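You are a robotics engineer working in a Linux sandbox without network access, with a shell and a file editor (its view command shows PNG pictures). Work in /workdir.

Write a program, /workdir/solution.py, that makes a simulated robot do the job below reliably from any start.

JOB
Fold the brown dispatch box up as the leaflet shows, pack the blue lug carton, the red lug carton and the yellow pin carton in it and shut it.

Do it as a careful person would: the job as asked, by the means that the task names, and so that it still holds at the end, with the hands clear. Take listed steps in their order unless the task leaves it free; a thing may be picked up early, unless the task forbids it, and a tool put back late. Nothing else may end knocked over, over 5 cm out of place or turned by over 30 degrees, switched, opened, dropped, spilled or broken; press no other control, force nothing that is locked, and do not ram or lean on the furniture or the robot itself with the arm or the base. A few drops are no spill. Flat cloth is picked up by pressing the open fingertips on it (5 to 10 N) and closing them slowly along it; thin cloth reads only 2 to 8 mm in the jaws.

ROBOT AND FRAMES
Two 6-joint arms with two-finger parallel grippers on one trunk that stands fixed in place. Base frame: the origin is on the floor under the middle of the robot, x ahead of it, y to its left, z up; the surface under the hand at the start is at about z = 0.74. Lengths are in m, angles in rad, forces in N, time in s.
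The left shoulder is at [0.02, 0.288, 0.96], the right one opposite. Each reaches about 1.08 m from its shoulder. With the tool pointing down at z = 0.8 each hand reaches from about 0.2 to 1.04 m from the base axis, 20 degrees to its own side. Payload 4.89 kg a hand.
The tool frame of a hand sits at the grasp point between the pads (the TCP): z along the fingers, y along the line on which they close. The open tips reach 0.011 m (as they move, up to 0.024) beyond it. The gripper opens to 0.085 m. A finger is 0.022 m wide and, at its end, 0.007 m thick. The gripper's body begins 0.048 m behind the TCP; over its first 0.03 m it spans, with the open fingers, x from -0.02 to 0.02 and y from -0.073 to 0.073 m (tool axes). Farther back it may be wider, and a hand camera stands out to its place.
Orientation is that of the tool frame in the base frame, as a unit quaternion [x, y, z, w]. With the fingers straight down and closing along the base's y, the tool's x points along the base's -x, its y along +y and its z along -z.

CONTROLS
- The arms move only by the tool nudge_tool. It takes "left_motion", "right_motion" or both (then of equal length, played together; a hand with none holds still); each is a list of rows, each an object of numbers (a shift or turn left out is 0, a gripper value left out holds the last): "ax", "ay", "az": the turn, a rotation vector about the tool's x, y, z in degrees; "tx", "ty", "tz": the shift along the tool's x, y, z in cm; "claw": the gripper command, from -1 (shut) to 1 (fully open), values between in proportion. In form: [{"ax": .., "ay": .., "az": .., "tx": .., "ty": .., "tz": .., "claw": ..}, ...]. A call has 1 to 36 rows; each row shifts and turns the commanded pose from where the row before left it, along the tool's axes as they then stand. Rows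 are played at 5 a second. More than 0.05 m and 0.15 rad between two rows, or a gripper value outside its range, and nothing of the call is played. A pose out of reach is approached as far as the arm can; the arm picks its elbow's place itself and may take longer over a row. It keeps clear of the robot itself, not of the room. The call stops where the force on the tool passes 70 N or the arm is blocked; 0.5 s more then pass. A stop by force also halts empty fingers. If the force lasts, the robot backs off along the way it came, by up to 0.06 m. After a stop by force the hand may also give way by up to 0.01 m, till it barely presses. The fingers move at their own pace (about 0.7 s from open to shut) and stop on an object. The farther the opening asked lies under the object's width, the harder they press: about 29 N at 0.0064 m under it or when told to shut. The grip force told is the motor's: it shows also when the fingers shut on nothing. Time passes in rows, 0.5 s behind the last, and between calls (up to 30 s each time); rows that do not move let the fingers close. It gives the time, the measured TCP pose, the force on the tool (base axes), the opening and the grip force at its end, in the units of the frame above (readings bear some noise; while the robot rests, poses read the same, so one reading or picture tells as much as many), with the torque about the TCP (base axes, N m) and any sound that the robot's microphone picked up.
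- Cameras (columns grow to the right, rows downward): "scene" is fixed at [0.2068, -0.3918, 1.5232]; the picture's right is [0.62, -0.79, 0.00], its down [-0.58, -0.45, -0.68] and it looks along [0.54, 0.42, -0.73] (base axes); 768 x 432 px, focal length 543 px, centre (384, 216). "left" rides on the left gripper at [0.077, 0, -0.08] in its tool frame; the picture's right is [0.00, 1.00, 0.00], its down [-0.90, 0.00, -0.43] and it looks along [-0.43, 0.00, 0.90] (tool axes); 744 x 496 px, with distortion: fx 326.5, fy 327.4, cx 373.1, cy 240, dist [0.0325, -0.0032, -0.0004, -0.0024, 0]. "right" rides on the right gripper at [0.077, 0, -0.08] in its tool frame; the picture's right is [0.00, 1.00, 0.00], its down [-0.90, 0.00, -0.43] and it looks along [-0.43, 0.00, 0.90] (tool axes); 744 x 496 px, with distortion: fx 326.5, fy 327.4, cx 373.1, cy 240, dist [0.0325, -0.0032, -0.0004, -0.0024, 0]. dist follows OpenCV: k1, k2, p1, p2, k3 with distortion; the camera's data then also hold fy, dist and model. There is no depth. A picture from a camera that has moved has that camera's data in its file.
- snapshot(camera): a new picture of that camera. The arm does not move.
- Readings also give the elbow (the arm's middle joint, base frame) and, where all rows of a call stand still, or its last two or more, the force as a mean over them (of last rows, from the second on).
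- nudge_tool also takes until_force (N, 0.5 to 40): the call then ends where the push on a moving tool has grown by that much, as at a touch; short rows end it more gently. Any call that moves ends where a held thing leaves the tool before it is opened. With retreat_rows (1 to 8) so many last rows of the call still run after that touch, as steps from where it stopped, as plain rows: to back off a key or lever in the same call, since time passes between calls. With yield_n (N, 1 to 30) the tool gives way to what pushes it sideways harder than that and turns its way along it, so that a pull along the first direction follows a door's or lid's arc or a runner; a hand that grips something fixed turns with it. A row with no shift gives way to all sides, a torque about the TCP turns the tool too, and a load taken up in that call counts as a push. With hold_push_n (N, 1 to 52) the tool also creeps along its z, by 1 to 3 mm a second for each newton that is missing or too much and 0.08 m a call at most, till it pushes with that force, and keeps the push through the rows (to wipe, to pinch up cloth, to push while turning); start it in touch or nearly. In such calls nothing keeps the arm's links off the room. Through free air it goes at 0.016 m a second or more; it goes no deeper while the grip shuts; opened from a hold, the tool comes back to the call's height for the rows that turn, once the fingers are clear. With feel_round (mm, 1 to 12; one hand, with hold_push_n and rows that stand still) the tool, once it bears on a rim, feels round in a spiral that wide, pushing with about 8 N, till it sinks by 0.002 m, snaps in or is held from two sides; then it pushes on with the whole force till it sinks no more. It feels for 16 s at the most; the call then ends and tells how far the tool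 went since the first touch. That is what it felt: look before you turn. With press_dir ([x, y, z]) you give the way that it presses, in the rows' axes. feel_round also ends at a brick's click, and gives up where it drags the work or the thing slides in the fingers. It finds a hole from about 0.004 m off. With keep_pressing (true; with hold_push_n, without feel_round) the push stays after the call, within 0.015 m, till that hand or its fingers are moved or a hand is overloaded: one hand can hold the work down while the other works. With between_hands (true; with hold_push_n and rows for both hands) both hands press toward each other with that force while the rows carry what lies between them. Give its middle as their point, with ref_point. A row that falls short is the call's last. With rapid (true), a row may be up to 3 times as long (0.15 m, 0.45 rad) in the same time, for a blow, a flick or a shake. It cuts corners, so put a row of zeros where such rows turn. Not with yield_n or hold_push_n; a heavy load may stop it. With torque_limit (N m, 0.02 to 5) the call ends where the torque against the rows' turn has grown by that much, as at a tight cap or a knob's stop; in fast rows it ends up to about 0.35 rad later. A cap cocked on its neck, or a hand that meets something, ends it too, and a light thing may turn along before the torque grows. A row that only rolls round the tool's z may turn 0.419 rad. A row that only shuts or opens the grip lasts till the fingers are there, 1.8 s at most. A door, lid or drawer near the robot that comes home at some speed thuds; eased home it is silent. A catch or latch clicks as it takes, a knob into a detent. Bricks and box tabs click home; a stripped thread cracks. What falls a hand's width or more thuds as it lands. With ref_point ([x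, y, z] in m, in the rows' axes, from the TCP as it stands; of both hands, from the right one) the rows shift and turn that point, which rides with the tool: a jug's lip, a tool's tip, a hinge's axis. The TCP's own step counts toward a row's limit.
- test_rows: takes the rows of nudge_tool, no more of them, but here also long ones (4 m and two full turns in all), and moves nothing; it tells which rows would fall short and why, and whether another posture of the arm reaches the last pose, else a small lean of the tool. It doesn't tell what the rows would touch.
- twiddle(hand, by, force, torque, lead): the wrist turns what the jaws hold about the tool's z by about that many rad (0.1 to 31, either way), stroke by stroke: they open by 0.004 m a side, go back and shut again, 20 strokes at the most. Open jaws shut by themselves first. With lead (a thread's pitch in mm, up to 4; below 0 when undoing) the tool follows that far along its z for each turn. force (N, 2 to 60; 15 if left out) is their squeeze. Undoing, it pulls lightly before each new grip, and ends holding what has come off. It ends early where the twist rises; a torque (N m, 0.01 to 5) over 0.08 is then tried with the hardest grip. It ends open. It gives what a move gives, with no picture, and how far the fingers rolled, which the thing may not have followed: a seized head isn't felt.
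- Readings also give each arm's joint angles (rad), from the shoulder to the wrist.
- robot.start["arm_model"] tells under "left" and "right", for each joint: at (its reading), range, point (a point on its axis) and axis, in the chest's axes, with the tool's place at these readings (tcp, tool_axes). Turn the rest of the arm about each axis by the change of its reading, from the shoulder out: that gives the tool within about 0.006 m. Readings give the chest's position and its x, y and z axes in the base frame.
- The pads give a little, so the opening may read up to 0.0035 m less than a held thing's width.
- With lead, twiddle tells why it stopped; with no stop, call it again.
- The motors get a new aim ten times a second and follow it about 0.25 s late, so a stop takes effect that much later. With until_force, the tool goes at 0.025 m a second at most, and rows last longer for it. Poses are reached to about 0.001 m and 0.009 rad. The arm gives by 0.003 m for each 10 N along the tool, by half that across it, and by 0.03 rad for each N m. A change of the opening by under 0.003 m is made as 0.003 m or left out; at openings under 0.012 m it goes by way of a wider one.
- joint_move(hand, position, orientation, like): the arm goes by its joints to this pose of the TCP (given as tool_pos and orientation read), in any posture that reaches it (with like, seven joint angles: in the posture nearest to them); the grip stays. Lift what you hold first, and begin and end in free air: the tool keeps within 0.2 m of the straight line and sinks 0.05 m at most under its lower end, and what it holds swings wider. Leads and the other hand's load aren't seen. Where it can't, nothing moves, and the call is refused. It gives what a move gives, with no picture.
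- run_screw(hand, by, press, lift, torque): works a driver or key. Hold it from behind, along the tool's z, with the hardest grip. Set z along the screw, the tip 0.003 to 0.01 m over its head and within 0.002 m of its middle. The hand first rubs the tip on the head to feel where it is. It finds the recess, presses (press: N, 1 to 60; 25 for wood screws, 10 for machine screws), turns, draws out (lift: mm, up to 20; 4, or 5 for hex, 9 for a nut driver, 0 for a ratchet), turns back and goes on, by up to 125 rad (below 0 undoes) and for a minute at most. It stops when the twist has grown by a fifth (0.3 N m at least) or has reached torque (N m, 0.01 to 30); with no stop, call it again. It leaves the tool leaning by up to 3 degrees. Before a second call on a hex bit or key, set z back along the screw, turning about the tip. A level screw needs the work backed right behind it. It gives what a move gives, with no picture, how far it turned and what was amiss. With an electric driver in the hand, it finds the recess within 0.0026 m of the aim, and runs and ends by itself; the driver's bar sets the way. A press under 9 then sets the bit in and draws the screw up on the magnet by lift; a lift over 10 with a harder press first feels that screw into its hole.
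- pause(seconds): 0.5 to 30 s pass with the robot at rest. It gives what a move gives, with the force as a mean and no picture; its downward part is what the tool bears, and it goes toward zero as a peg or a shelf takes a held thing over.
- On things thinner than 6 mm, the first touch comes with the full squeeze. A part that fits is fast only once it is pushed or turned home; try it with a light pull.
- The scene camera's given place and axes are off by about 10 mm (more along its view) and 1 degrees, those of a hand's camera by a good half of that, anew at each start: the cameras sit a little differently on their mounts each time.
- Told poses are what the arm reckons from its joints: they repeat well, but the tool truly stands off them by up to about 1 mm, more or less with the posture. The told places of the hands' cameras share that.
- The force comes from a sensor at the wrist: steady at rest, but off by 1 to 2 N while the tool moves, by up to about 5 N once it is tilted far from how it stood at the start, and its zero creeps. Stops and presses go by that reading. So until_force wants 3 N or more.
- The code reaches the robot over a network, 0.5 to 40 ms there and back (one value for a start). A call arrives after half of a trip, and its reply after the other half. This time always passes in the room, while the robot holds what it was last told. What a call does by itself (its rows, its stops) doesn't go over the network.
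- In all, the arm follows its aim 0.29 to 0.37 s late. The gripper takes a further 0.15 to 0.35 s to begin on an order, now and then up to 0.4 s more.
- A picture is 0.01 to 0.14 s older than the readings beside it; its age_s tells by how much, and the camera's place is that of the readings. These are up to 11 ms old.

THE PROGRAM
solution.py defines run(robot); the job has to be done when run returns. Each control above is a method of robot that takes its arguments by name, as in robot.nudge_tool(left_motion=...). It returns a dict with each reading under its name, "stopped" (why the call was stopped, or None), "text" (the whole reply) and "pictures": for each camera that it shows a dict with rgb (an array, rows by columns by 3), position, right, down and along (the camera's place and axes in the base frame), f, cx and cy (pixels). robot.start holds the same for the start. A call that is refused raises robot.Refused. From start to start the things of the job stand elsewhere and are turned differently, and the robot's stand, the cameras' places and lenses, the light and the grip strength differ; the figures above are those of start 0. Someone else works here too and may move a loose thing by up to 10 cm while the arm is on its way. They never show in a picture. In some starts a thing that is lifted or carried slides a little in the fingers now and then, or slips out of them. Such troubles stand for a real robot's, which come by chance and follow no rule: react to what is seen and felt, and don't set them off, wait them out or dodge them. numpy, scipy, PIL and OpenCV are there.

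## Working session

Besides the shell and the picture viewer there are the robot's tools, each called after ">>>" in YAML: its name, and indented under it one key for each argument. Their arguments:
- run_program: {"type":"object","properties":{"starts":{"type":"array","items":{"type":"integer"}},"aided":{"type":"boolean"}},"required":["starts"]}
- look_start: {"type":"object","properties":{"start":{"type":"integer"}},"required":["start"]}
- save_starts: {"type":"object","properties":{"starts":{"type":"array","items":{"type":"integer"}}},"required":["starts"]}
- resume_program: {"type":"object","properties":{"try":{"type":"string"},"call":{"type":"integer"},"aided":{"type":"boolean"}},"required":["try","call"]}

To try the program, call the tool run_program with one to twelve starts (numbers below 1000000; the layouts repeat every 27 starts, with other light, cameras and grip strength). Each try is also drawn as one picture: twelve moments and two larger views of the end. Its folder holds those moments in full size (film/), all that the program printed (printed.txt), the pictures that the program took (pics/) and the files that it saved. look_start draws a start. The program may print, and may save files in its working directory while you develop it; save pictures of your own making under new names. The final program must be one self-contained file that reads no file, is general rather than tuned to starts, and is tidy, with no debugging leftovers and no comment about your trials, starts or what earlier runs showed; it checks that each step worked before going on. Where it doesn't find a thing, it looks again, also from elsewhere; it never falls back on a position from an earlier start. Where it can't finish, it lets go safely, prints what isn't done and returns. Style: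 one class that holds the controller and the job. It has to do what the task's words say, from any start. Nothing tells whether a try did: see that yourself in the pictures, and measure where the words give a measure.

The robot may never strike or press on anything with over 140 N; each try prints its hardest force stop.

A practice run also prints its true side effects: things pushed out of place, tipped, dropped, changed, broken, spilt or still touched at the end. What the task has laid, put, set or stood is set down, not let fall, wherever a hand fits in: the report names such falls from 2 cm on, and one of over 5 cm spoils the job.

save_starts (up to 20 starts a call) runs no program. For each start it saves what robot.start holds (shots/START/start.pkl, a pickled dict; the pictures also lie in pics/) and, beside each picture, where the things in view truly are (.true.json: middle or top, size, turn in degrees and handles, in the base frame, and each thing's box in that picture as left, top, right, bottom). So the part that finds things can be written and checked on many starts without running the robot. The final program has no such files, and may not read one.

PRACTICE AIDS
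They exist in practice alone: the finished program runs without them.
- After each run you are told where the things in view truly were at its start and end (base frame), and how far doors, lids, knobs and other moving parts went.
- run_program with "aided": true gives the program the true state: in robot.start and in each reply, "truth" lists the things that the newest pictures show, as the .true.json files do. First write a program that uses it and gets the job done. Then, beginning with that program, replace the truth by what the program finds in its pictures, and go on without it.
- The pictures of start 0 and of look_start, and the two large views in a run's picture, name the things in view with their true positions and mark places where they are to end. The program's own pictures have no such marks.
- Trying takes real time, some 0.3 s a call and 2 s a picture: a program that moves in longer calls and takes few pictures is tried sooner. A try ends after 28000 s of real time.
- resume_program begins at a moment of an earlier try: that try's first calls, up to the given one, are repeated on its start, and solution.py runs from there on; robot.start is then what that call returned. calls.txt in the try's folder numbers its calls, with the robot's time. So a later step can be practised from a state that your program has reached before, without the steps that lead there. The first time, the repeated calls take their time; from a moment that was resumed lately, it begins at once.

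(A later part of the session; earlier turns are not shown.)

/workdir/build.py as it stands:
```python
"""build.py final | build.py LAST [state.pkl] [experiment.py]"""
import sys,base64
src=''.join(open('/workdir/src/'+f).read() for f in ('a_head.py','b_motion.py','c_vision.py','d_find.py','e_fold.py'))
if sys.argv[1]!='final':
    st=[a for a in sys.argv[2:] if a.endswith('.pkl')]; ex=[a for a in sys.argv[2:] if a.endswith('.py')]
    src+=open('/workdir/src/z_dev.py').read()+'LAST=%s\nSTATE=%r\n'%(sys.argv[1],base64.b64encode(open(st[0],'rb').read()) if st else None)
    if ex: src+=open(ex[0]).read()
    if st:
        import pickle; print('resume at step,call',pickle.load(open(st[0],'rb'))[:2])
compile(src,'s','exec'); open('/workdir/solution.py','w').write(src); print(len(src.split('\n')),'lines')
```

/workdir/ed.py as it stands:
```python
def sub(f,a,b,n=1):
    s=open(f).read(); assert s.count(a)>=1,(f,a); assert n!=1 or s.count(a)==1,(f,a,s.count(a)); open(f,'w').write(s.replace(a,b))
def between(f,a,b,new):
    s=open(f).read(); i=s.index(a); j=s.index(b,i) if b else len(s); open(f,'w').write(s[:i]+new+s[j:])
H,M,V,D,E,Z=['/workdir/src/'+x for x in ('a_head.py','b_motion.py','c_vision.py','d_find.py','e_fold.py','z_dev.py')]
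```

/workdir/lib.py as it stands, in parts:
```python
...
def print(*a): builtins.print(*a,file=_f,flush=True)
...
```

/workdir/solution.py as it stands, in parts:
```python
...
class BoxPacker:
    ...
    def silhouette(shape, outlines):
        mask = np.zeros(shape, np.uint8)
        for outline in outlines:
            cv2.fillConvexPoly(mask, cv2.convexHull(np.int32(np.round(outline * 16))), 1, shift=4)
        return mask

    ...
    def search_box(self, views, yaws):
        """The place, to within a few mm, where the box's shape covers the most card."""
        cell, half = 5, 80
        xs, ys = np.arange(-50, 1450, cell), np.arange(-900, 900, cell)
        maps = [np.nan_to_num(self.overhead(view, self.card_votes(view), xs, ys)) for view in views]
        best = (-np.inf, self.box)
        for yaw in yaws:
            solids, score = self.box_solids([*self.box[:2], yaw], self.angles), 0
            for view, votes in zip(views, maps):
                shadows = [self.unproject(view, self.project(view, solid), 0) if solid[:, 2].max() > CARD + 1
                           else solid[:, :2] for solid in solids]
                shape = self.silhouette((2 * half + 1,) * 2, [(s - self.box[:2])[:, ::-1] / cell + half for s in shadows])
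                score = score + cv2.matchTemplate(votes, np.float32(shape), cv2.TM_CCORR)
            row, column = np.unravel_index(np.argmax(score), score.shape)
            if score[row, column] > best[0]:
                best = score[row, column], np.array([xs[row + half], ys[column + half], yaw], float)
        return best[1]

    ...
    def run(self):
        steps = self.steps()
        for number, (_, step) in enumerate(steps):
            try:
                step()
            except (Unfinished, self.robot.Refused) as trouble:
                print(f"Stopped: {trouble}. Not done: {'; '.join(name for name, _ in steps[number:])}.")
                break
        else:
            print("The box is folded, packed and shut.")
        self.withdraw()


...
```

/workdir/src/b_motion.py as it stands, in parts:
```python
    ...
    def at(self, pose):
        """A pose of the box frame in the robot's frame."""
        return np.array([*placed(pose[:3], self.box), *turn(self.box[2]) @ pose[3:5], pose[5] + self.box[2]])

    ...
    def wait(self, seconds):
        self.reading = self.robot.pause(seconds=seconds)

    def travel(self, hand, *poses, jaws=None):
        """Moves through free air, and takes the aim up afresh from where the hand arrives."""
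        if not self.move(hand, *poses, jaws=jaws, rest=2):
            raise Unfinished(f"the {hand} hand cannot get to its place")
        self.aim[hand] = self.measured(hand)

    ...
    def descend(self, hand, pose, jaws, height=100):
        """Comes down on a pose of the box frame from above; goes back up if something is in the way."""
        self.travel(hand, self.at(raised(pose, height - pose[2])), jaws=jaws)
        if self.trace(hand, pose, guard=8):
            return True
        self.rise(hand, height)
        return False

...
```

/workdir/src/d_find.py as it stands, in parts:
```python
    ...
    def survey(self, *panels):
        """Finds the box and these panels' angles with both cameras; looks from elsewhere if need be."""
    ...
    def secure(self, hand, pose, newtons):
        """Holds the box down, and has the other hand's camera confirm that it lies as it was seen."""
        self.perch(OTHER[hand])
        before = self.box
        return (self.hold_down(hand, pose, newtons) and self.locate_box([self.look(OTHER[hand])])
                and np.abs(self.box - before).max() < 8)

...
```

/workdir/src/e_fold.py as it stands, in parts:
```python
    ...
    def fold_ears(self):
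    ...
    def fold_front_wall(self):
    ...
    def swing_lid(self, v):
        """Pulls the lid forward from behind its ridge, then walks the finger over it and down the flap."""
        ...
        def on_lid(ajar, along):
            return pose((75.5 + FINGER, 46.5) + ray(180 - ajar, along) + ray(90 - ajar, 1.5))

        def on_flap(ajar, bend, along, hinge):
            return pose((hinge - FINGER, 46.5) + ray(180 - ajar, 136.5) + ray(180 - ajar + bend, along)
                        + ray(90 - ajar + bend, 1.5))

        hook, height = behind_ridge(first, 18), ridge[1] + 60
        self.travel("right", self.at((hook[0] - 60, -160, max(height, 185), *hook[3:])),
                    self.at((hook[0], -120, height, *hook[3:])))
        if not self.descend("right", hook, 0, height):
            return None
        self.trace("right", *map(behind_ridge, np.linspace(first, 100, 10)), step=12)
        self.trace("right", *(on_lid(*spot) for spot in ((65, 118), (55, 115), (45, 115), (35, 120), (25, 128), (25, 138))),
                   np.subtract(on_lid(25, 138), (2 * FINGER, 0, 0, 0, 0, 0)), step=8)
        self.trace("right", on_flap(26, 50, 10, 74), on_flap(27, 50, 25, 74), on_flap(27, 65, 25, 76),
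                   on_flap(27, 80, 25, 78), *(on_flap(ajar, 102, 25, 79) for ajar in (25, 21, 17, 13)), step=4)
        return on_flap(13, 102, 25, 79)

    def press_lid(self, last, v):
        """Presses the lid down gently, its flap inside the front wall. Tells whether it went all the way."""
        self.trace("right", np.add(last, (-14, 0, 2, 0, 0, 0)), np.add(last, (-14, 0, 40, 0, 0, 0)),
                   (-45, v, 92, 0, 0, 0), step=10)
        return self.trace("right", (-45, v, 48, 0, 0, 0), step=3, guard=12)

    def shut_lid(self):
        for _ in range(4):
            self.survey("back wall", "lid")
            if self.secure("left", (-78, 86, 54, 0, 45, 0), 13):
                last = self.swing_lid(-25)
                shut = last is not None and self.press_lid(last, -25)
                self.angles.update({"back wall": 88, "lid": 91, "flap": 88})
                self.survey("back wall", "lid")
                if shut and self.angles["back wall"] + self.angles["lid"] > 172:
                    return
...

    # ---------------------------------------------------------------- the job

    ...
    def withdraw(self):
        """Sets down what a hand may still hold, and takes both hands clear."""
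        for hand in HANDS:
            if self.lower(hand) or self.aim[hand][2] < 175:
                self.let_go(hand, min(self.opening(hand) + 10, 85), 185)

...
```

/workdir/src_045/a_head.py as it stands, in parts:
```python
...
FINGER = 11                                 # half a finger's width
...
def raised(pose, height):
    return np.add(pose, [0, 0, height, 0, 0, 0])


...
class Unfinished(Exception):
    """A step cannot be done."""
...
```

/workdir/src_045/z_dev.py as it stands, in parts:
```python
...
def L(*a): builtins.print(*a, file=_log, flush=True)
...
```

```bash
cd /workdir && grep -h "^ box" runs/04[245]*/log.txt | grep "'LID'" | grep -v "'BW': [34]" | sed 's/.*True //; s/\[ *[0-9.]* *[-0-9.]* *[-0-9.]* *\] *err \[[^]]*\]//; s/|.*//' | tr '\n' ' '; python3 - <<'E'
from ed import *
between(E,'''        if not self.descend("right", hook, 0, height):''','''    # ---------------------------------------------------------------- the job''','''        if not self.descend("right", hook, 0, height):
            return False
        self.trace("right", *map(behind_ridge, np.linspace(first, 100, 10)), step=12)
        self.trace("right", on_lid(65, 118), on_lid(55, 115), on_lid(45, 115), on_lid(35, 120), on_lid(25, 128),
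                   on_lid(25, 138), np.subtract(on_lid(25, 138), (2 * FINGER, 0, 0, 0, 0, 0)), step=8)
        self.trace("right", on_flap(26, 50, 10, 74), on_flap(27, 50, 25, 74), on_flap(27, 65, 25, 76),
                   on_flap(27, 80, 25, 78), *(on_flap(ajar, 102, 25, 79) for ajar in (25, 21, 17, 13)), step=4)
        return self.trace("right", on_flap(13, 102, 25, 65), raised(on_flap(13, 102, 25, 65), 40), step=10)

    def shut_lid(self):
        """Swings the lid over unless its flap is tucked in already, and presses it down gently."""
        for attempt in range(6):
            self.survey("lid", "back wall", "flap")
            ajar = 180 - self.angles["back wall"] - self.angles["lid"]
            tucked = ajar < 15 and self.angles["flap"] > 70
            if tucked and ajar < 6:
                return
            if attempt < 5 and self.secure("left", (-78, 86, 54, 0, 45, 0), 13) and (tucked or self.swing_lid(-25)):
                self.travel("right", self.at((-45, -25, 92, 0, 0, 0)))
                self.trace("right", (-45, -25, 48, 0, 0, 0), step=3, guard=12)
                self.angles.update({"back wall": 88, "lid": 91, "flap": 88})
        raise Unfinished("the lid does not stay shut")

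''')
E
cat > x_lid.py <<'E'
def experiment(d):
    plan = ['flap', 'press']
    orig = d.trace
    def trace(hand, *poses, **kw):
        f = sys._getframe(1).f_code.co_name
        if plan and plan[0] == 'flap' and f == 'swing_lid' and kw.get('step') == 4:
            plan[0] = 'skip'; L('UNF skip flap'); return orig(hand, (-130, -25, 125, 0, 0, 0), step=8)
        if plan and plan[0] == 'skip':
            if f == 'swing_lid': d.wait(3); return True
            if f == 'shut_lid': plan.pop(0); return True
        if plan and plan[0] == 'press' and f == 'shut_lid':
            plan.pop(0); L('UNF skip press'); return True
        return orig(hand, *poses, **kw)
    d.trace = trace
    try: d.shut_lid()
    except Unfinished as e: L('UNFINISHED', e)
    d.withdraw()
    L('END')
E
python3 build.py 9 runs/045_start11/state9.pkl x_lid.py
```

```text
[0.93]  {'BW': 88, 'LID': 92}  [0.93]  {'BW': 87, 'LID': 92}  [0.93]  {'BW': 87, 'LID': 92}  [0.92]  {'BW': 88, 'LID': 91}  [0.93]  {'BW': 87, 'LID': 92}  [0.93]  {'BW': 87, 'LID': 92}  [0.94]  {'BW': 88, 'LID': 92}  [0.92]  {'BW': 88, 'LID': 86}  [0.9]  {'BW': 87, 'LID': 88}  [0.93]  {'BW': 87, 'LID': 93}  [0.91]  {'BW': 86, 'LID': 87}  [0.86]  {'BW': 87, 'LID': 92}  [0.93]  {'BW': 88, 'LID': 91}  [0.93]  {'BW': 87, 'LID': 92}  [0.84]  {'BW': 87, 'LID': 92}  [0.93]  {'BW': 87, 'LID': 93}  [0.88]  {'BW': 87, 'LID': 88}  [0.94]  {'BW': 87, 'LID': 93}  [0.86]  {'BW': 87, 'LID': 93}  resume at step,call (9, 422)
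1258 lines
```

>>> resume_program:
  try: "045_start11"
  call: 422
  aided: true

```text
start 11: the program ran to its end; ended at 1015 s after 57 calls; force stops 0; side effects: none; picture: runs/048_start11/film.png
truly, at the start (base frame, m): brown dispatch box middle [0.734, -0.119, 0.741], turned -95.0 degrees; blue lug carton middle [0.631, -0.334, 0.752], turned -30.0 degrees; brown dispatch box inside top [0.735, -0.119, 0.743], turned -95.0 degrees; red lug carton middle [0.814, -0.353, 0.752], turned 86.0 degrees; yellow pin carton middle [0.708, 0.099, 0.752], turned -107.0 degrees; brown dispatch box left front ear middle [0.646, 0.009, 0.741], turned to -0.0 degrees (shut 90.0, open 0.0); brown dispatch box left side middle [0.745, 0.0, 0.741], turned to 0.0 degrees (shut 90.0, open 0.0); brown dispatch box inner wall middle [0.586, -0.105, 0.741], turned to 0.0 degrees (shut 90.0, open 0.0); brown dispatch box wall top middle [0.612, -0.107, 0.741], turned to -0.0 degrees (shut 90.0, open 0.0); brown dispatch box front wall middle [0.637, -0.11, 0.741], turned to -0.0 degrees (shut 90.0, open 0.0); brown dispatch box left back ear middle [0.841, -0.01, 0.741], turned to 0.0 degrees (shut 90.0, open 0.0); brown dispatch box right front ear middle [0.624, -0.228, 0.741], turned to -0.0 degrees (shut 90.0, open 0.0); brown dispatch box right side middle [0.722, -0.238, 0.741], turned to 0.0 degrees (shut 90.0, open 0.0); brown dispatch box right back ear middle [0.818, -0.246, 0.741], turned to 0.0 degrees (shut 90.0, open 0.0)
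truly, at the end (base frame, m): brown dispatch box middle [0.656, -0.033, 0.741], turned -88.0 degrees; brown dispatch box inside top [0.657, -0.033, 0.743], turned -88.0 degrees; brown dispatch box left lid wing middle [0.657, 0.06, 0.77], turned to 89.0 degrees (shut 90.0, open 0.0); brown dispatch box right lid wing middle [0.662, -0.124, 0.77], turned to 90.4 degrees (shut 90.0, open 0.0); brown dispatch box left side middle [0.653, 0.064, 0.764], turned to 90.8 degrees (shut 90.0, open 0.0); brown dispatch box right side middle [0.658, -0.128, 0.764], turned to 91.6 degrees (shut 90.0, open 0.0); brown dispatch box lid middle [0.663, -0.032, 0.787], turned to 92.7 degrees (shut 90.0, open 0.0); brown dispatch box wall top middle [0.585, -0.035, 0.787], turned to 87.1 degrees (shut 90.0, open 0.0); brown dispatch box back wall middle [0.731, -0.03, 0.764], turned to 87.1 degrees (shut 90.0, open 0.0); brown dispatch box lid flap middle [0.593, -0.034, 0.769], turned to 86.6 degrees (shut 90.0, open 0.0); brown dispatch box inner wall middle [0.588, -0.035, 0.765], turned to 92.1 degrees (shut 90.0, open 0.0); brown dispatch box front wall middle [0.581, -0.035, 0.764], turned to 89.4 degrees (shut 90.0, open 0.0)
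truly, parts that move: brown dispatch box left front ear turns from 90 (shut) to 0 (open) degrees: -0 at the start, -65.6 to 153 on the way, 89.6 at the end; brown dispatch box left side turns from 90 (shut) to 0 (open) degrees: 0 at the start, 0 to 156.6 on the way, 90.8 at the end; brown dispatch box inner wall turns from 90 (shut) to 0 (open) degrees: 0 at the start, 0 to 108.9 on the way, 92.1 at the end; brown dispatch box wall top turns from 90 (shut) to 0 (open) degrees: -0 at the start, -0 to 99.1 on the way, 87.1 at the end; brown dispatch box front wall turns from 90 (shut) to 0 (open) degrees: -0 at the start, -0 to 90.7 on the way, 89.4 at the end; brown dispatch box left back ear turns from 90 (shut) to 0 (open) degrees: 0 at the start, -65.6 to 152.9 on the way, 89.4 at the end; brown dispatch box right front ear turns from 90 (shut) to 0 (open) degrees: -0 at the start, -62.8 to 153.1 on the way, 89.6 at the end; brown dispatch box right side turns from 90 (shut) to 0 (open) degrees: 0 at the start, 0 to 155.7 on the way, 91.6 at the end
```

```bash
cd /workdir && W=250 ./lg 048 "UNF|^ box|END|>>|swing|shut|trace" | sed 's/  */ /g; s/ e \[[^]]*\]//; s/[LR][BF]E=[0-9]* //g; s/[LR]S=[0-9]* //g; s/[FI]W=[0-9]* //g' | cut -c1-140
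```

```text
== 048_start11
 box 425 2 True [0.94] [651.8 -34.5 0.2] err [-0.2 0.5 0.2] {'LID': -1, 'BW': 38, 'FLAP': 47} | LW=91 RW=92 WT=86
 box 431 1 True [0.97] [652.5 -33.8 0.2] err [0.5 1.2 0.2] {} | BW=38 RW=92 WT=86
 m 432 r swing_lid ok p [ 252.9 -120.1 171.4] F [-0.1 -0.1 -1.6] oF 13.9 w 0.0 17 BW=38 FLAP=48 RW=92 WT=86
 m 433 r swing_lid ok p [253.7 -25.4 172.4] F [ 0.1 -0.1 -1.5] oF 13.9 w 0.0 17 BW=38 FLAP=48 LW=91 RW=92 WT=86
 m 434 r swing_lid ok p [253.6 -24.6 96.1] F [ 1.6 0.1 -1. ] oF 13.9 w 0.0 17 FLAP=50 LW=91 RW=92 WT=86
 m 435 r swing_lid ok p [ 54.9 -25.1 166.9] F [ 1.4 0.8 -2. ] oF 14.3 w 0.0 21 BW=91 FLAP=48 LID=14 LW=91 RW=92 WT=86
 m 436 r swing_lid ok p [-60. -25. 107.1] F [ 0.4 0.8 -1.2] oF 13.8 w 0.0 21 BW=91 FLAP=48 LID=64 LW=91 RW=92 WT=86
UNF skip flap
 m 437 r swing_lid ok p [-129.5 -24.6 126.1] F [-0.5 0.2 -2.3] oF 13.5 w 0.0 18 BW=44 FLAP=48 LID=64 LW=91 RW=92 WT=86
 m 439 r shut_lid ok p [-44.7 -24.6 93.1] F [-0.1 1. -1.8] oF 13.9 w 0.0 18 BW=44 LW=91 RW=92 WT=86
 box 445 2 True [0.79] [652.4 -34.6 0.1] err [0.4 0.4 0.1] {'LID': 27, 'BW': 45, 'FLAP': 72} | FLAP=48 LID=28 LW=91 RW=92 WT=86
 box 451 1 True [0.91] [652.9 -33.6 0. ] err [0.9 1.4 0. ] {} | FLAP=48 LID=28 RW=92 WT=86
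 m 452 r swing_lid ok p [ 178.9 -120.9 223.6] F [-0.8 0.1 -1.7] oF 13.7 w 0.0 17 FLAP=48 LID=28 LW=91 RW=92 WT=86
 m 453 r swing_lid ok p [180. -24.5 223.1] F [-1.1 0.1 -1.2] oF 13.8 w 0.0 17 FLAP=48 LID=28 LW=91 RW=92 WT=86
 m 454 r swing_lid ok p [180.2 -25.3 148.1] F [ 0.6 0.1 -1. ] oF 13.8 w 0.0 18 FLAP=48 LID=28 LW=91 RW=92 WT=86
 m 455 r swing_lid ok p [ 55.8 -25.2 161.8] F [ 0.8 0.6 -1.6] oF 13.5 w 0.0 17 BW=70 FLAP=48 LID=40 LW=91 RW=92 WT=86
 m 456 r swing_lid ok p [-59.4 -23.8 105.5] F [-0.2 0.3 -1. ] oF 14.0 w 0.0 18 BW=70 FLAP=48 LID=65 LW=91 RW=92 WT=86
 m 457 r swing_lid ok p [-68.4 -24. 51.6] F [-5.9 0.5 -0.2] oF 12.7 w 0.0 17 FLAP=100 LID=84 LW=89 RW=90 WT=87
 m 458 r swing_lid ok p [-80.8 -23.7 91.6] F [-0.7 0.9 -2. ] oF 12.9 w 0.0 18 FLAP=91 LID=84 LW=89 RW=90 WT=87
 m 459 r shut_lid ok p [-44.7 -24.5 91.6] F [-0.8 0.1 -2.2] oF 13.3 w 0.0 17 FLAP=91 LID=84 LW=89 RW=90 WT=87
UNF skip press
 box 465 2 True [0.95] [655.4 -32.3 1.7] err [-0.6 0.7 -0.3] {'LID': 84, 'BW': 86, 'FLAP': 90} | FLAP=91 LID=84 LW=89 RW=90 WT=87
 box 471 1 True [0.96] [655.2 -31.7 1.7] err [-0.8 1.3 -0.3] {} | FLAP=91 LID=84 LW=89 RW=90 WT=87
 m 472 r shut_lid ok p [-45.2 -24.3 91.7] F [-0.7 1.1 -2.2] oF 13.4 w 0.0 17 FLAP=91 LID=84 LW=89 RW=90 WT=87
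 m 473 r shut_lid ok p [-45.7 -25.4 48.5] F [-0.4 1.3 -1. ] oF 13.4 w 0.0 21 FLAP=87 LID=92 LW=89 RW=90 WT=87
 box 479 2 True [0.83] [655.5 -32.1 1.7] err [-0.5 0.9 -0.3] {'LID': 92, 'BW': 87, 'FLAP': 90} | BW=87 LID=93 LW=89 RW=90 WT=87
END
```

```bash
cd /workdir && python3 - <<'E'
from ed import *
between(E,'''        for attempt in range(6):
            self.survey("lid"''','''        raise Unfinished("the lid does not stay shut")''','''        pressed = False
        for _ in range(6):
            self.survey("lid", "back wall", "flap")
            ajar = 180 - self.angles["back wall"] - self.angles["lid"]
            tucked = ajar < 15 and self.angles["flap"] > 70
            if pressed and tucked and ajar < 9:
                return
            if self.secure("left", (-78, 86, 54, 0, 45, 0), 13) and (tucked or self.swing_lid(-25)):
                self.travel("right", self.at((-45, -25, 92, 0, 0, 0)))
                pressed = self.trace("right", (-45, -25, 48, 0, 0, 0), step=3, guard=12)
                self.angles.update({"back wall": 88, "lid": 91, "flap": 88})
''')
E
cat > x_ear.py <<'E'
def experiment(d):
    plan = [(21, 8), (10, 4), None, None, (21, 16), None, None, None, None, (21, 3)]
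    orig = d.trace
    def trace(hand, *poses, **kw):
        if plan and sys._getframe(1).f_code.co_name == 'fold_ear' and len(poses) > 5:
            p = plan[0]
            if p is None: plan.pop(0)
            elif len(poses) == p[0]:
                plan.pop(0); orig(hand, *poses[:p[1]], **kw); L('UNF abort', p); return False
        return orig(hand, *poses, **kw)
    d.trace = trace
    try: d.fold_ears(); d.fold_front_wall()
    except Unfinished as e: L('UNFINISHED', e)
    d.withdraw()
    L('END')
E
python3 build.py 9 runs/045_start11/state4.pkl x_ear.py
```

```text
resume at step,call (4, 146)
1256 lines
```

>>> resume_program:
  try: "045_start11"
  call: 146
  aided: true

```text
start 11: the program ran to its end; ended at 688 s after 166 calls; force stops 0; side effects: none; picture: runs/049_start11/film.png
truly, at the start (base frame, m): brown dispatch box middle [0.734, -0.119, 0.741], turned -95.0 degrees; blue lug carton middle [0.631, -0.334, 0.752], turned -30.0 degrees; brown dispatch box inside top [0.735, -0.119, 0.743], turned -95.0 degrees; red lug carton middle [0.814, -0.353, 0.752], turned 86.0 degrees; yellow pin carton middle [0.708, 0.099, 0.752], turned -107.0 degrees; brown dispatch box left front ear middle [0.646, 0.009, 0.741], turned to -0.0 degrees (shut 90.0, open 0.0); brown dispatch box left side middle [0.745, 0.0, 0.741], turned to 0.0 degrees (shut 90.0, open 0.0); brown dispatch box inner wall middle [0.586, -0.105, 0.741], turned to 0.0 degrees (shut 90.0, open 0.0); brown dispatch box wall top middle [0.612, -0.107, 0.741], turned to -0.0 degrees (shut 90.0, open 0.0); brown dispatch box front wall middle [0.637, -0.11, 0.741], turned to -0.0 degrees (shut 90.0, open 0.0); brown dispatch box left back ear middle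 [0.841, -0.01, 0.741], turned to 0.0 degrees (shut 90.0, open 0.0); brown dispatch box right front ear middle [0.624, -0.228, 0.741], turned to -0.0 degrees (shut 90.0, open 0.0); brown dispatch box right side middle [0.722, -0.238, 0.741], turned to 0.0 degrees (shut 90.0, open 0.0); brown dispatch box right back ear middle [0.818, -0.246, 0.741], turned to 0.0 degrees (shut 90.0, open 0.0)
truly, at the end (base frame, m): brown dispatch box middle [0.686, -0.037, 0.742], turned -89.0 degrees; blue lug carton middle [0.631, -0.334, 0.752], turned -30.0 degrees; brown dispatch box inside top [0.688, -0.037, 0.743], turned -89.0 degrees; red lug carton middle [0.762, -0.356, 0.752], turned 86.0 degrees; yellow pin carton middle [0.706, 0.192, 0.752], turned -107.0 degrees; brown dispatch box right side middle [0.688, -0.133, 0.764], turned to 90.9 degrees (shut 90.0, open 0.0); brown dispatch box left side middle [0.685, 0.059, 0.764], turned to 90.9 degrees (shut 90.0, open 0.0); brown dispatch box right back ear middle [0.758, -0.106, 0.763], turned to 89.1 degrees (shut 90.0, open 0.0); brown dispatch box left back ear middle [0.756, 0.035, 0.764], turned to 89.4 degrees (shut 90.0, open 0.0); brown dispatch box wall top middle [0.615, -0.038, 0.787], turned to 84.7 degrees (shut 90.0, open 0.0); brown dispatch box inner wall middle [0.619, -0.038, 0.765], turned to 94.3 degrees (shut 90.0, open 0.0); brown dispatch box front wall middle [0.612, -0.038, 0.764], turned to 89.4 degrees (shut 90.0, open 0.0); brown dispatch box back wall middle [0.783, -0.035, 0.742], turned to 0.0 degrees (shut 90.0, open 0.0); brown dispatch box right lid wing middle [0.879, -0.143, 0.742], turned to 0.3 degrees (shut 90.0, open 0.0); brown dispatch box left lid wing middle [0.876, 0.075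, 0.742], turned to 0.0 degrees (shut 90.0, open 0.0); brown dispatch box lid middle [0.875, -0.034, 0.742], turned to -0.0 degrees (shut 90.0, open 0.0)
truly, parts that move: brown dispatch box left front ear turns from 90 (shut) to 0 (open) degrees: -0 at the start, -65.6 to 152.6 on the way, 89.6 at the end; brown dispatch box left side turns from 90 (shut) to 0 (open) degrees: 0 at the start, 0 to 156.6 on the way, 90.9 at the end; brown dispatch box inner wall turns from 90 (shut) to 0 (open) degrees: 0 at the start, 0 to 108.8 on the way, 94.3 at the end; brown dispatch box wall top turns from 90 (shut) to 0 (open) degrees: -0 at the start, -0 to 98.8 on the way, 84.7 at the end; brown dispatch box front wall turns from 90 (shut) to 0 (open) degrees: -0 at the start, -0 to 90.7 on the way, 89.4 at the end; brown dispatch box left back ear turns from 90 (shut) to 0 (open) degrees: 0 at the start, -65.6 to 152.3 on the way, 89.4 at the end; brown dispatch box right front ear turns from 90 (shut) to 0 (open) degrees: -0 at the start, -62.8 to 152.9 on the way, 89.6 at the end; brown dispatch box right side turns from 90 (shut) to 0 (open) degrees: 0 at the start, 0 to 155.7 on the way, 90.9 at the end
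```

```bash
cd /workdir && W=250 ./lg 049 "UNF|^ box|END|>>| trace " | sed 's/  */ /g; s/ e \[[^]]*\]//; s/ F \[[^]]*\]//' | cut -c1-140
```

```text
== 049_start11
 box 152 1 True [0.96] [685.8 -40.5 0.1] err [-0.2 -0.5 0.1] {} | LBE=-36 LFE=-36 LS=93 RBE=-34 RFE=-34 RS=90
UNF abort (21, 8)
 box 164 2 True [0.95] [685.8 -39.4 -0.1] err [-0.2 0.6 -0.1] {} | LBE=-36 LFE=16 LS=90 RBE=-34 RFE=-34 RS=90
 box 169 1 True [0.96] [685.8 -40.1 -0. ] err [-0.2 -0.1 -0. ] {} | LBE=-36 LFE=16 LS=90 RBE=-34 RFE=-34 RS=90
UNF abort (10, 4)
 box 183 2 True [0.95] [685.1 -39.1 0.6] err [ 0.1 0.9 -0.4] {} | LBE=-36 LFE=91 LS=87 RBE=-34 RFE=-34 RS=90
 box 188 1 True [0.94] [685.1 -39.5 0.7] err [ 0.1 0.5 -0.3] {} | LBE=-36 LFE=91 LS=87 RBE=-34 RFE=-34 RS=90
UNF abort (21, 16)
 box 208 2 True [0.95] [684.8 -37.8 0.8] err [-0.2 0.2 -0.2] {} | LBE=57 LFE=89 LS=83 RBE=-34 RFE=-34 RS=90
 box 213 1 True [0.97] [684.9 -38.4 0.9] err [-0.1 -0.4 -0.1] {} | LBE=57 LFE=89 LS=83 RBE=-34 RFE=-34 RS=90
 box 227 2 True [0.97] [685.1 -35.7 0.9] err [ 0.1 0.3 -0.1] {} | LBE=89 LFE=89 LS=86 RBE=-34 RFE=-34 RS=90
 box 233 1 True [0.97] [684.9 -35.5 0.9] err [-0.1 0.5 -0.1] {} | LBE=89 LFE=89 LS=86 RBE=-34 RFE=-34 RS=90
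UNF abort (21, 3)
 box 253 2 True [0.96] [684.8 -36.5 0.7] err [-0.2 0.5 -0.3] {} | LBE=89 LFE=89 LS=86 RBE=-1 RFE=89 RS=92
 box 259 1 True [0.95] [684.8 -36.1 0.6] err [-0.2 0.9 -0.4] {} | LBE=89 LFE=89 LS=86 RBE=-1 RFE=89 RS=92
 box 273 2 True [0.96] [684.7 -36.4 0.7] err [-0.3 0.6 -0.3] {} | LBE=89 LFE=89 LS=86 RBE=89 RFE=89 RS=91
 box 279 1 True [0.95] [685. -35.9 0.7] err [-0. 1.1 -0.3] {} | LBE=89 LFE=89 LS=86 RBE=89 RFE=89 RS=91
 >> 305 ['heard: click, click']
 box 312 2 True [0.97] [686.2 -36.4 0.8] err [ 0.2 0.6 -0.2] {'FW': 89, 'WT': 76} | FW=89 IW=94 LBE=89 LFE=90 LS=91 RBE=89 RFE=90 RS=91 WT=8
END
```

```bash
cd /workdir && python3 build.py final && awk 'length>120{print FILENAME": "FNR": "length}' solution.py; python3 -m pyflakes solution.py 2>&1 | head -3; python3 - <<'E'
import re,ast
s=open('/workdir/solution.py').read(); t=ast.parse(s)
names=[n.name for n in ast.walk(t) if isinstance(n,(ast.FunctionDef,ast.ClassDef))]+[x.id for n in t.body if isinstance(n,ast.Assign) for x in n.targets if isinstance(x,ast.Name)]
print([n for n in names if len(re.findall(r'\b'+n+r'\b',s))<2])
print([l for l in s.split('\n') if re.search(r'truth|open\(|pickle|trial|start \d|run \d|TODO|debug',l)])
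E
grep -n "print(" solution.py
```

```text
1151 lines
solution.py: 408: 122
python3.13: No module named pyflakes
['__init__']
[]
1142:                print(f"Stopped: {trouble}. Not done: {'; '.join(name for name, _ in steps[number:])}.")
1145:            print("The box is folded, packed and shut.")
```

```bash
cd /workdir && python3 - <<'E'
from ed import *
sub(V,'''                shape = self.silhouette((2 * half + 1,) * 2, [(s - self.box[:2])[:, ::-1] / cell + half for s in shadows])
''','''                shape = self.silhouette((2 * half + 1,) * 2,
                                        [(shadow - self.box[:2])[:, ::-1] / cell + half for shadow in shadows])
''')
sub(E,'''except (Unfinished, self.robot.Refused) as''','''except (Unfinished, self.robot.Refused, ValueError, cv2.error) as''')
E
python3 build.py final && awk 'length>120' solution.py; md5sum solution.py; cp solution.py final_050.py
```

```text
1152 lines
a78089d584f5bfc3c84b69bb6244eb6a  solution.py
```

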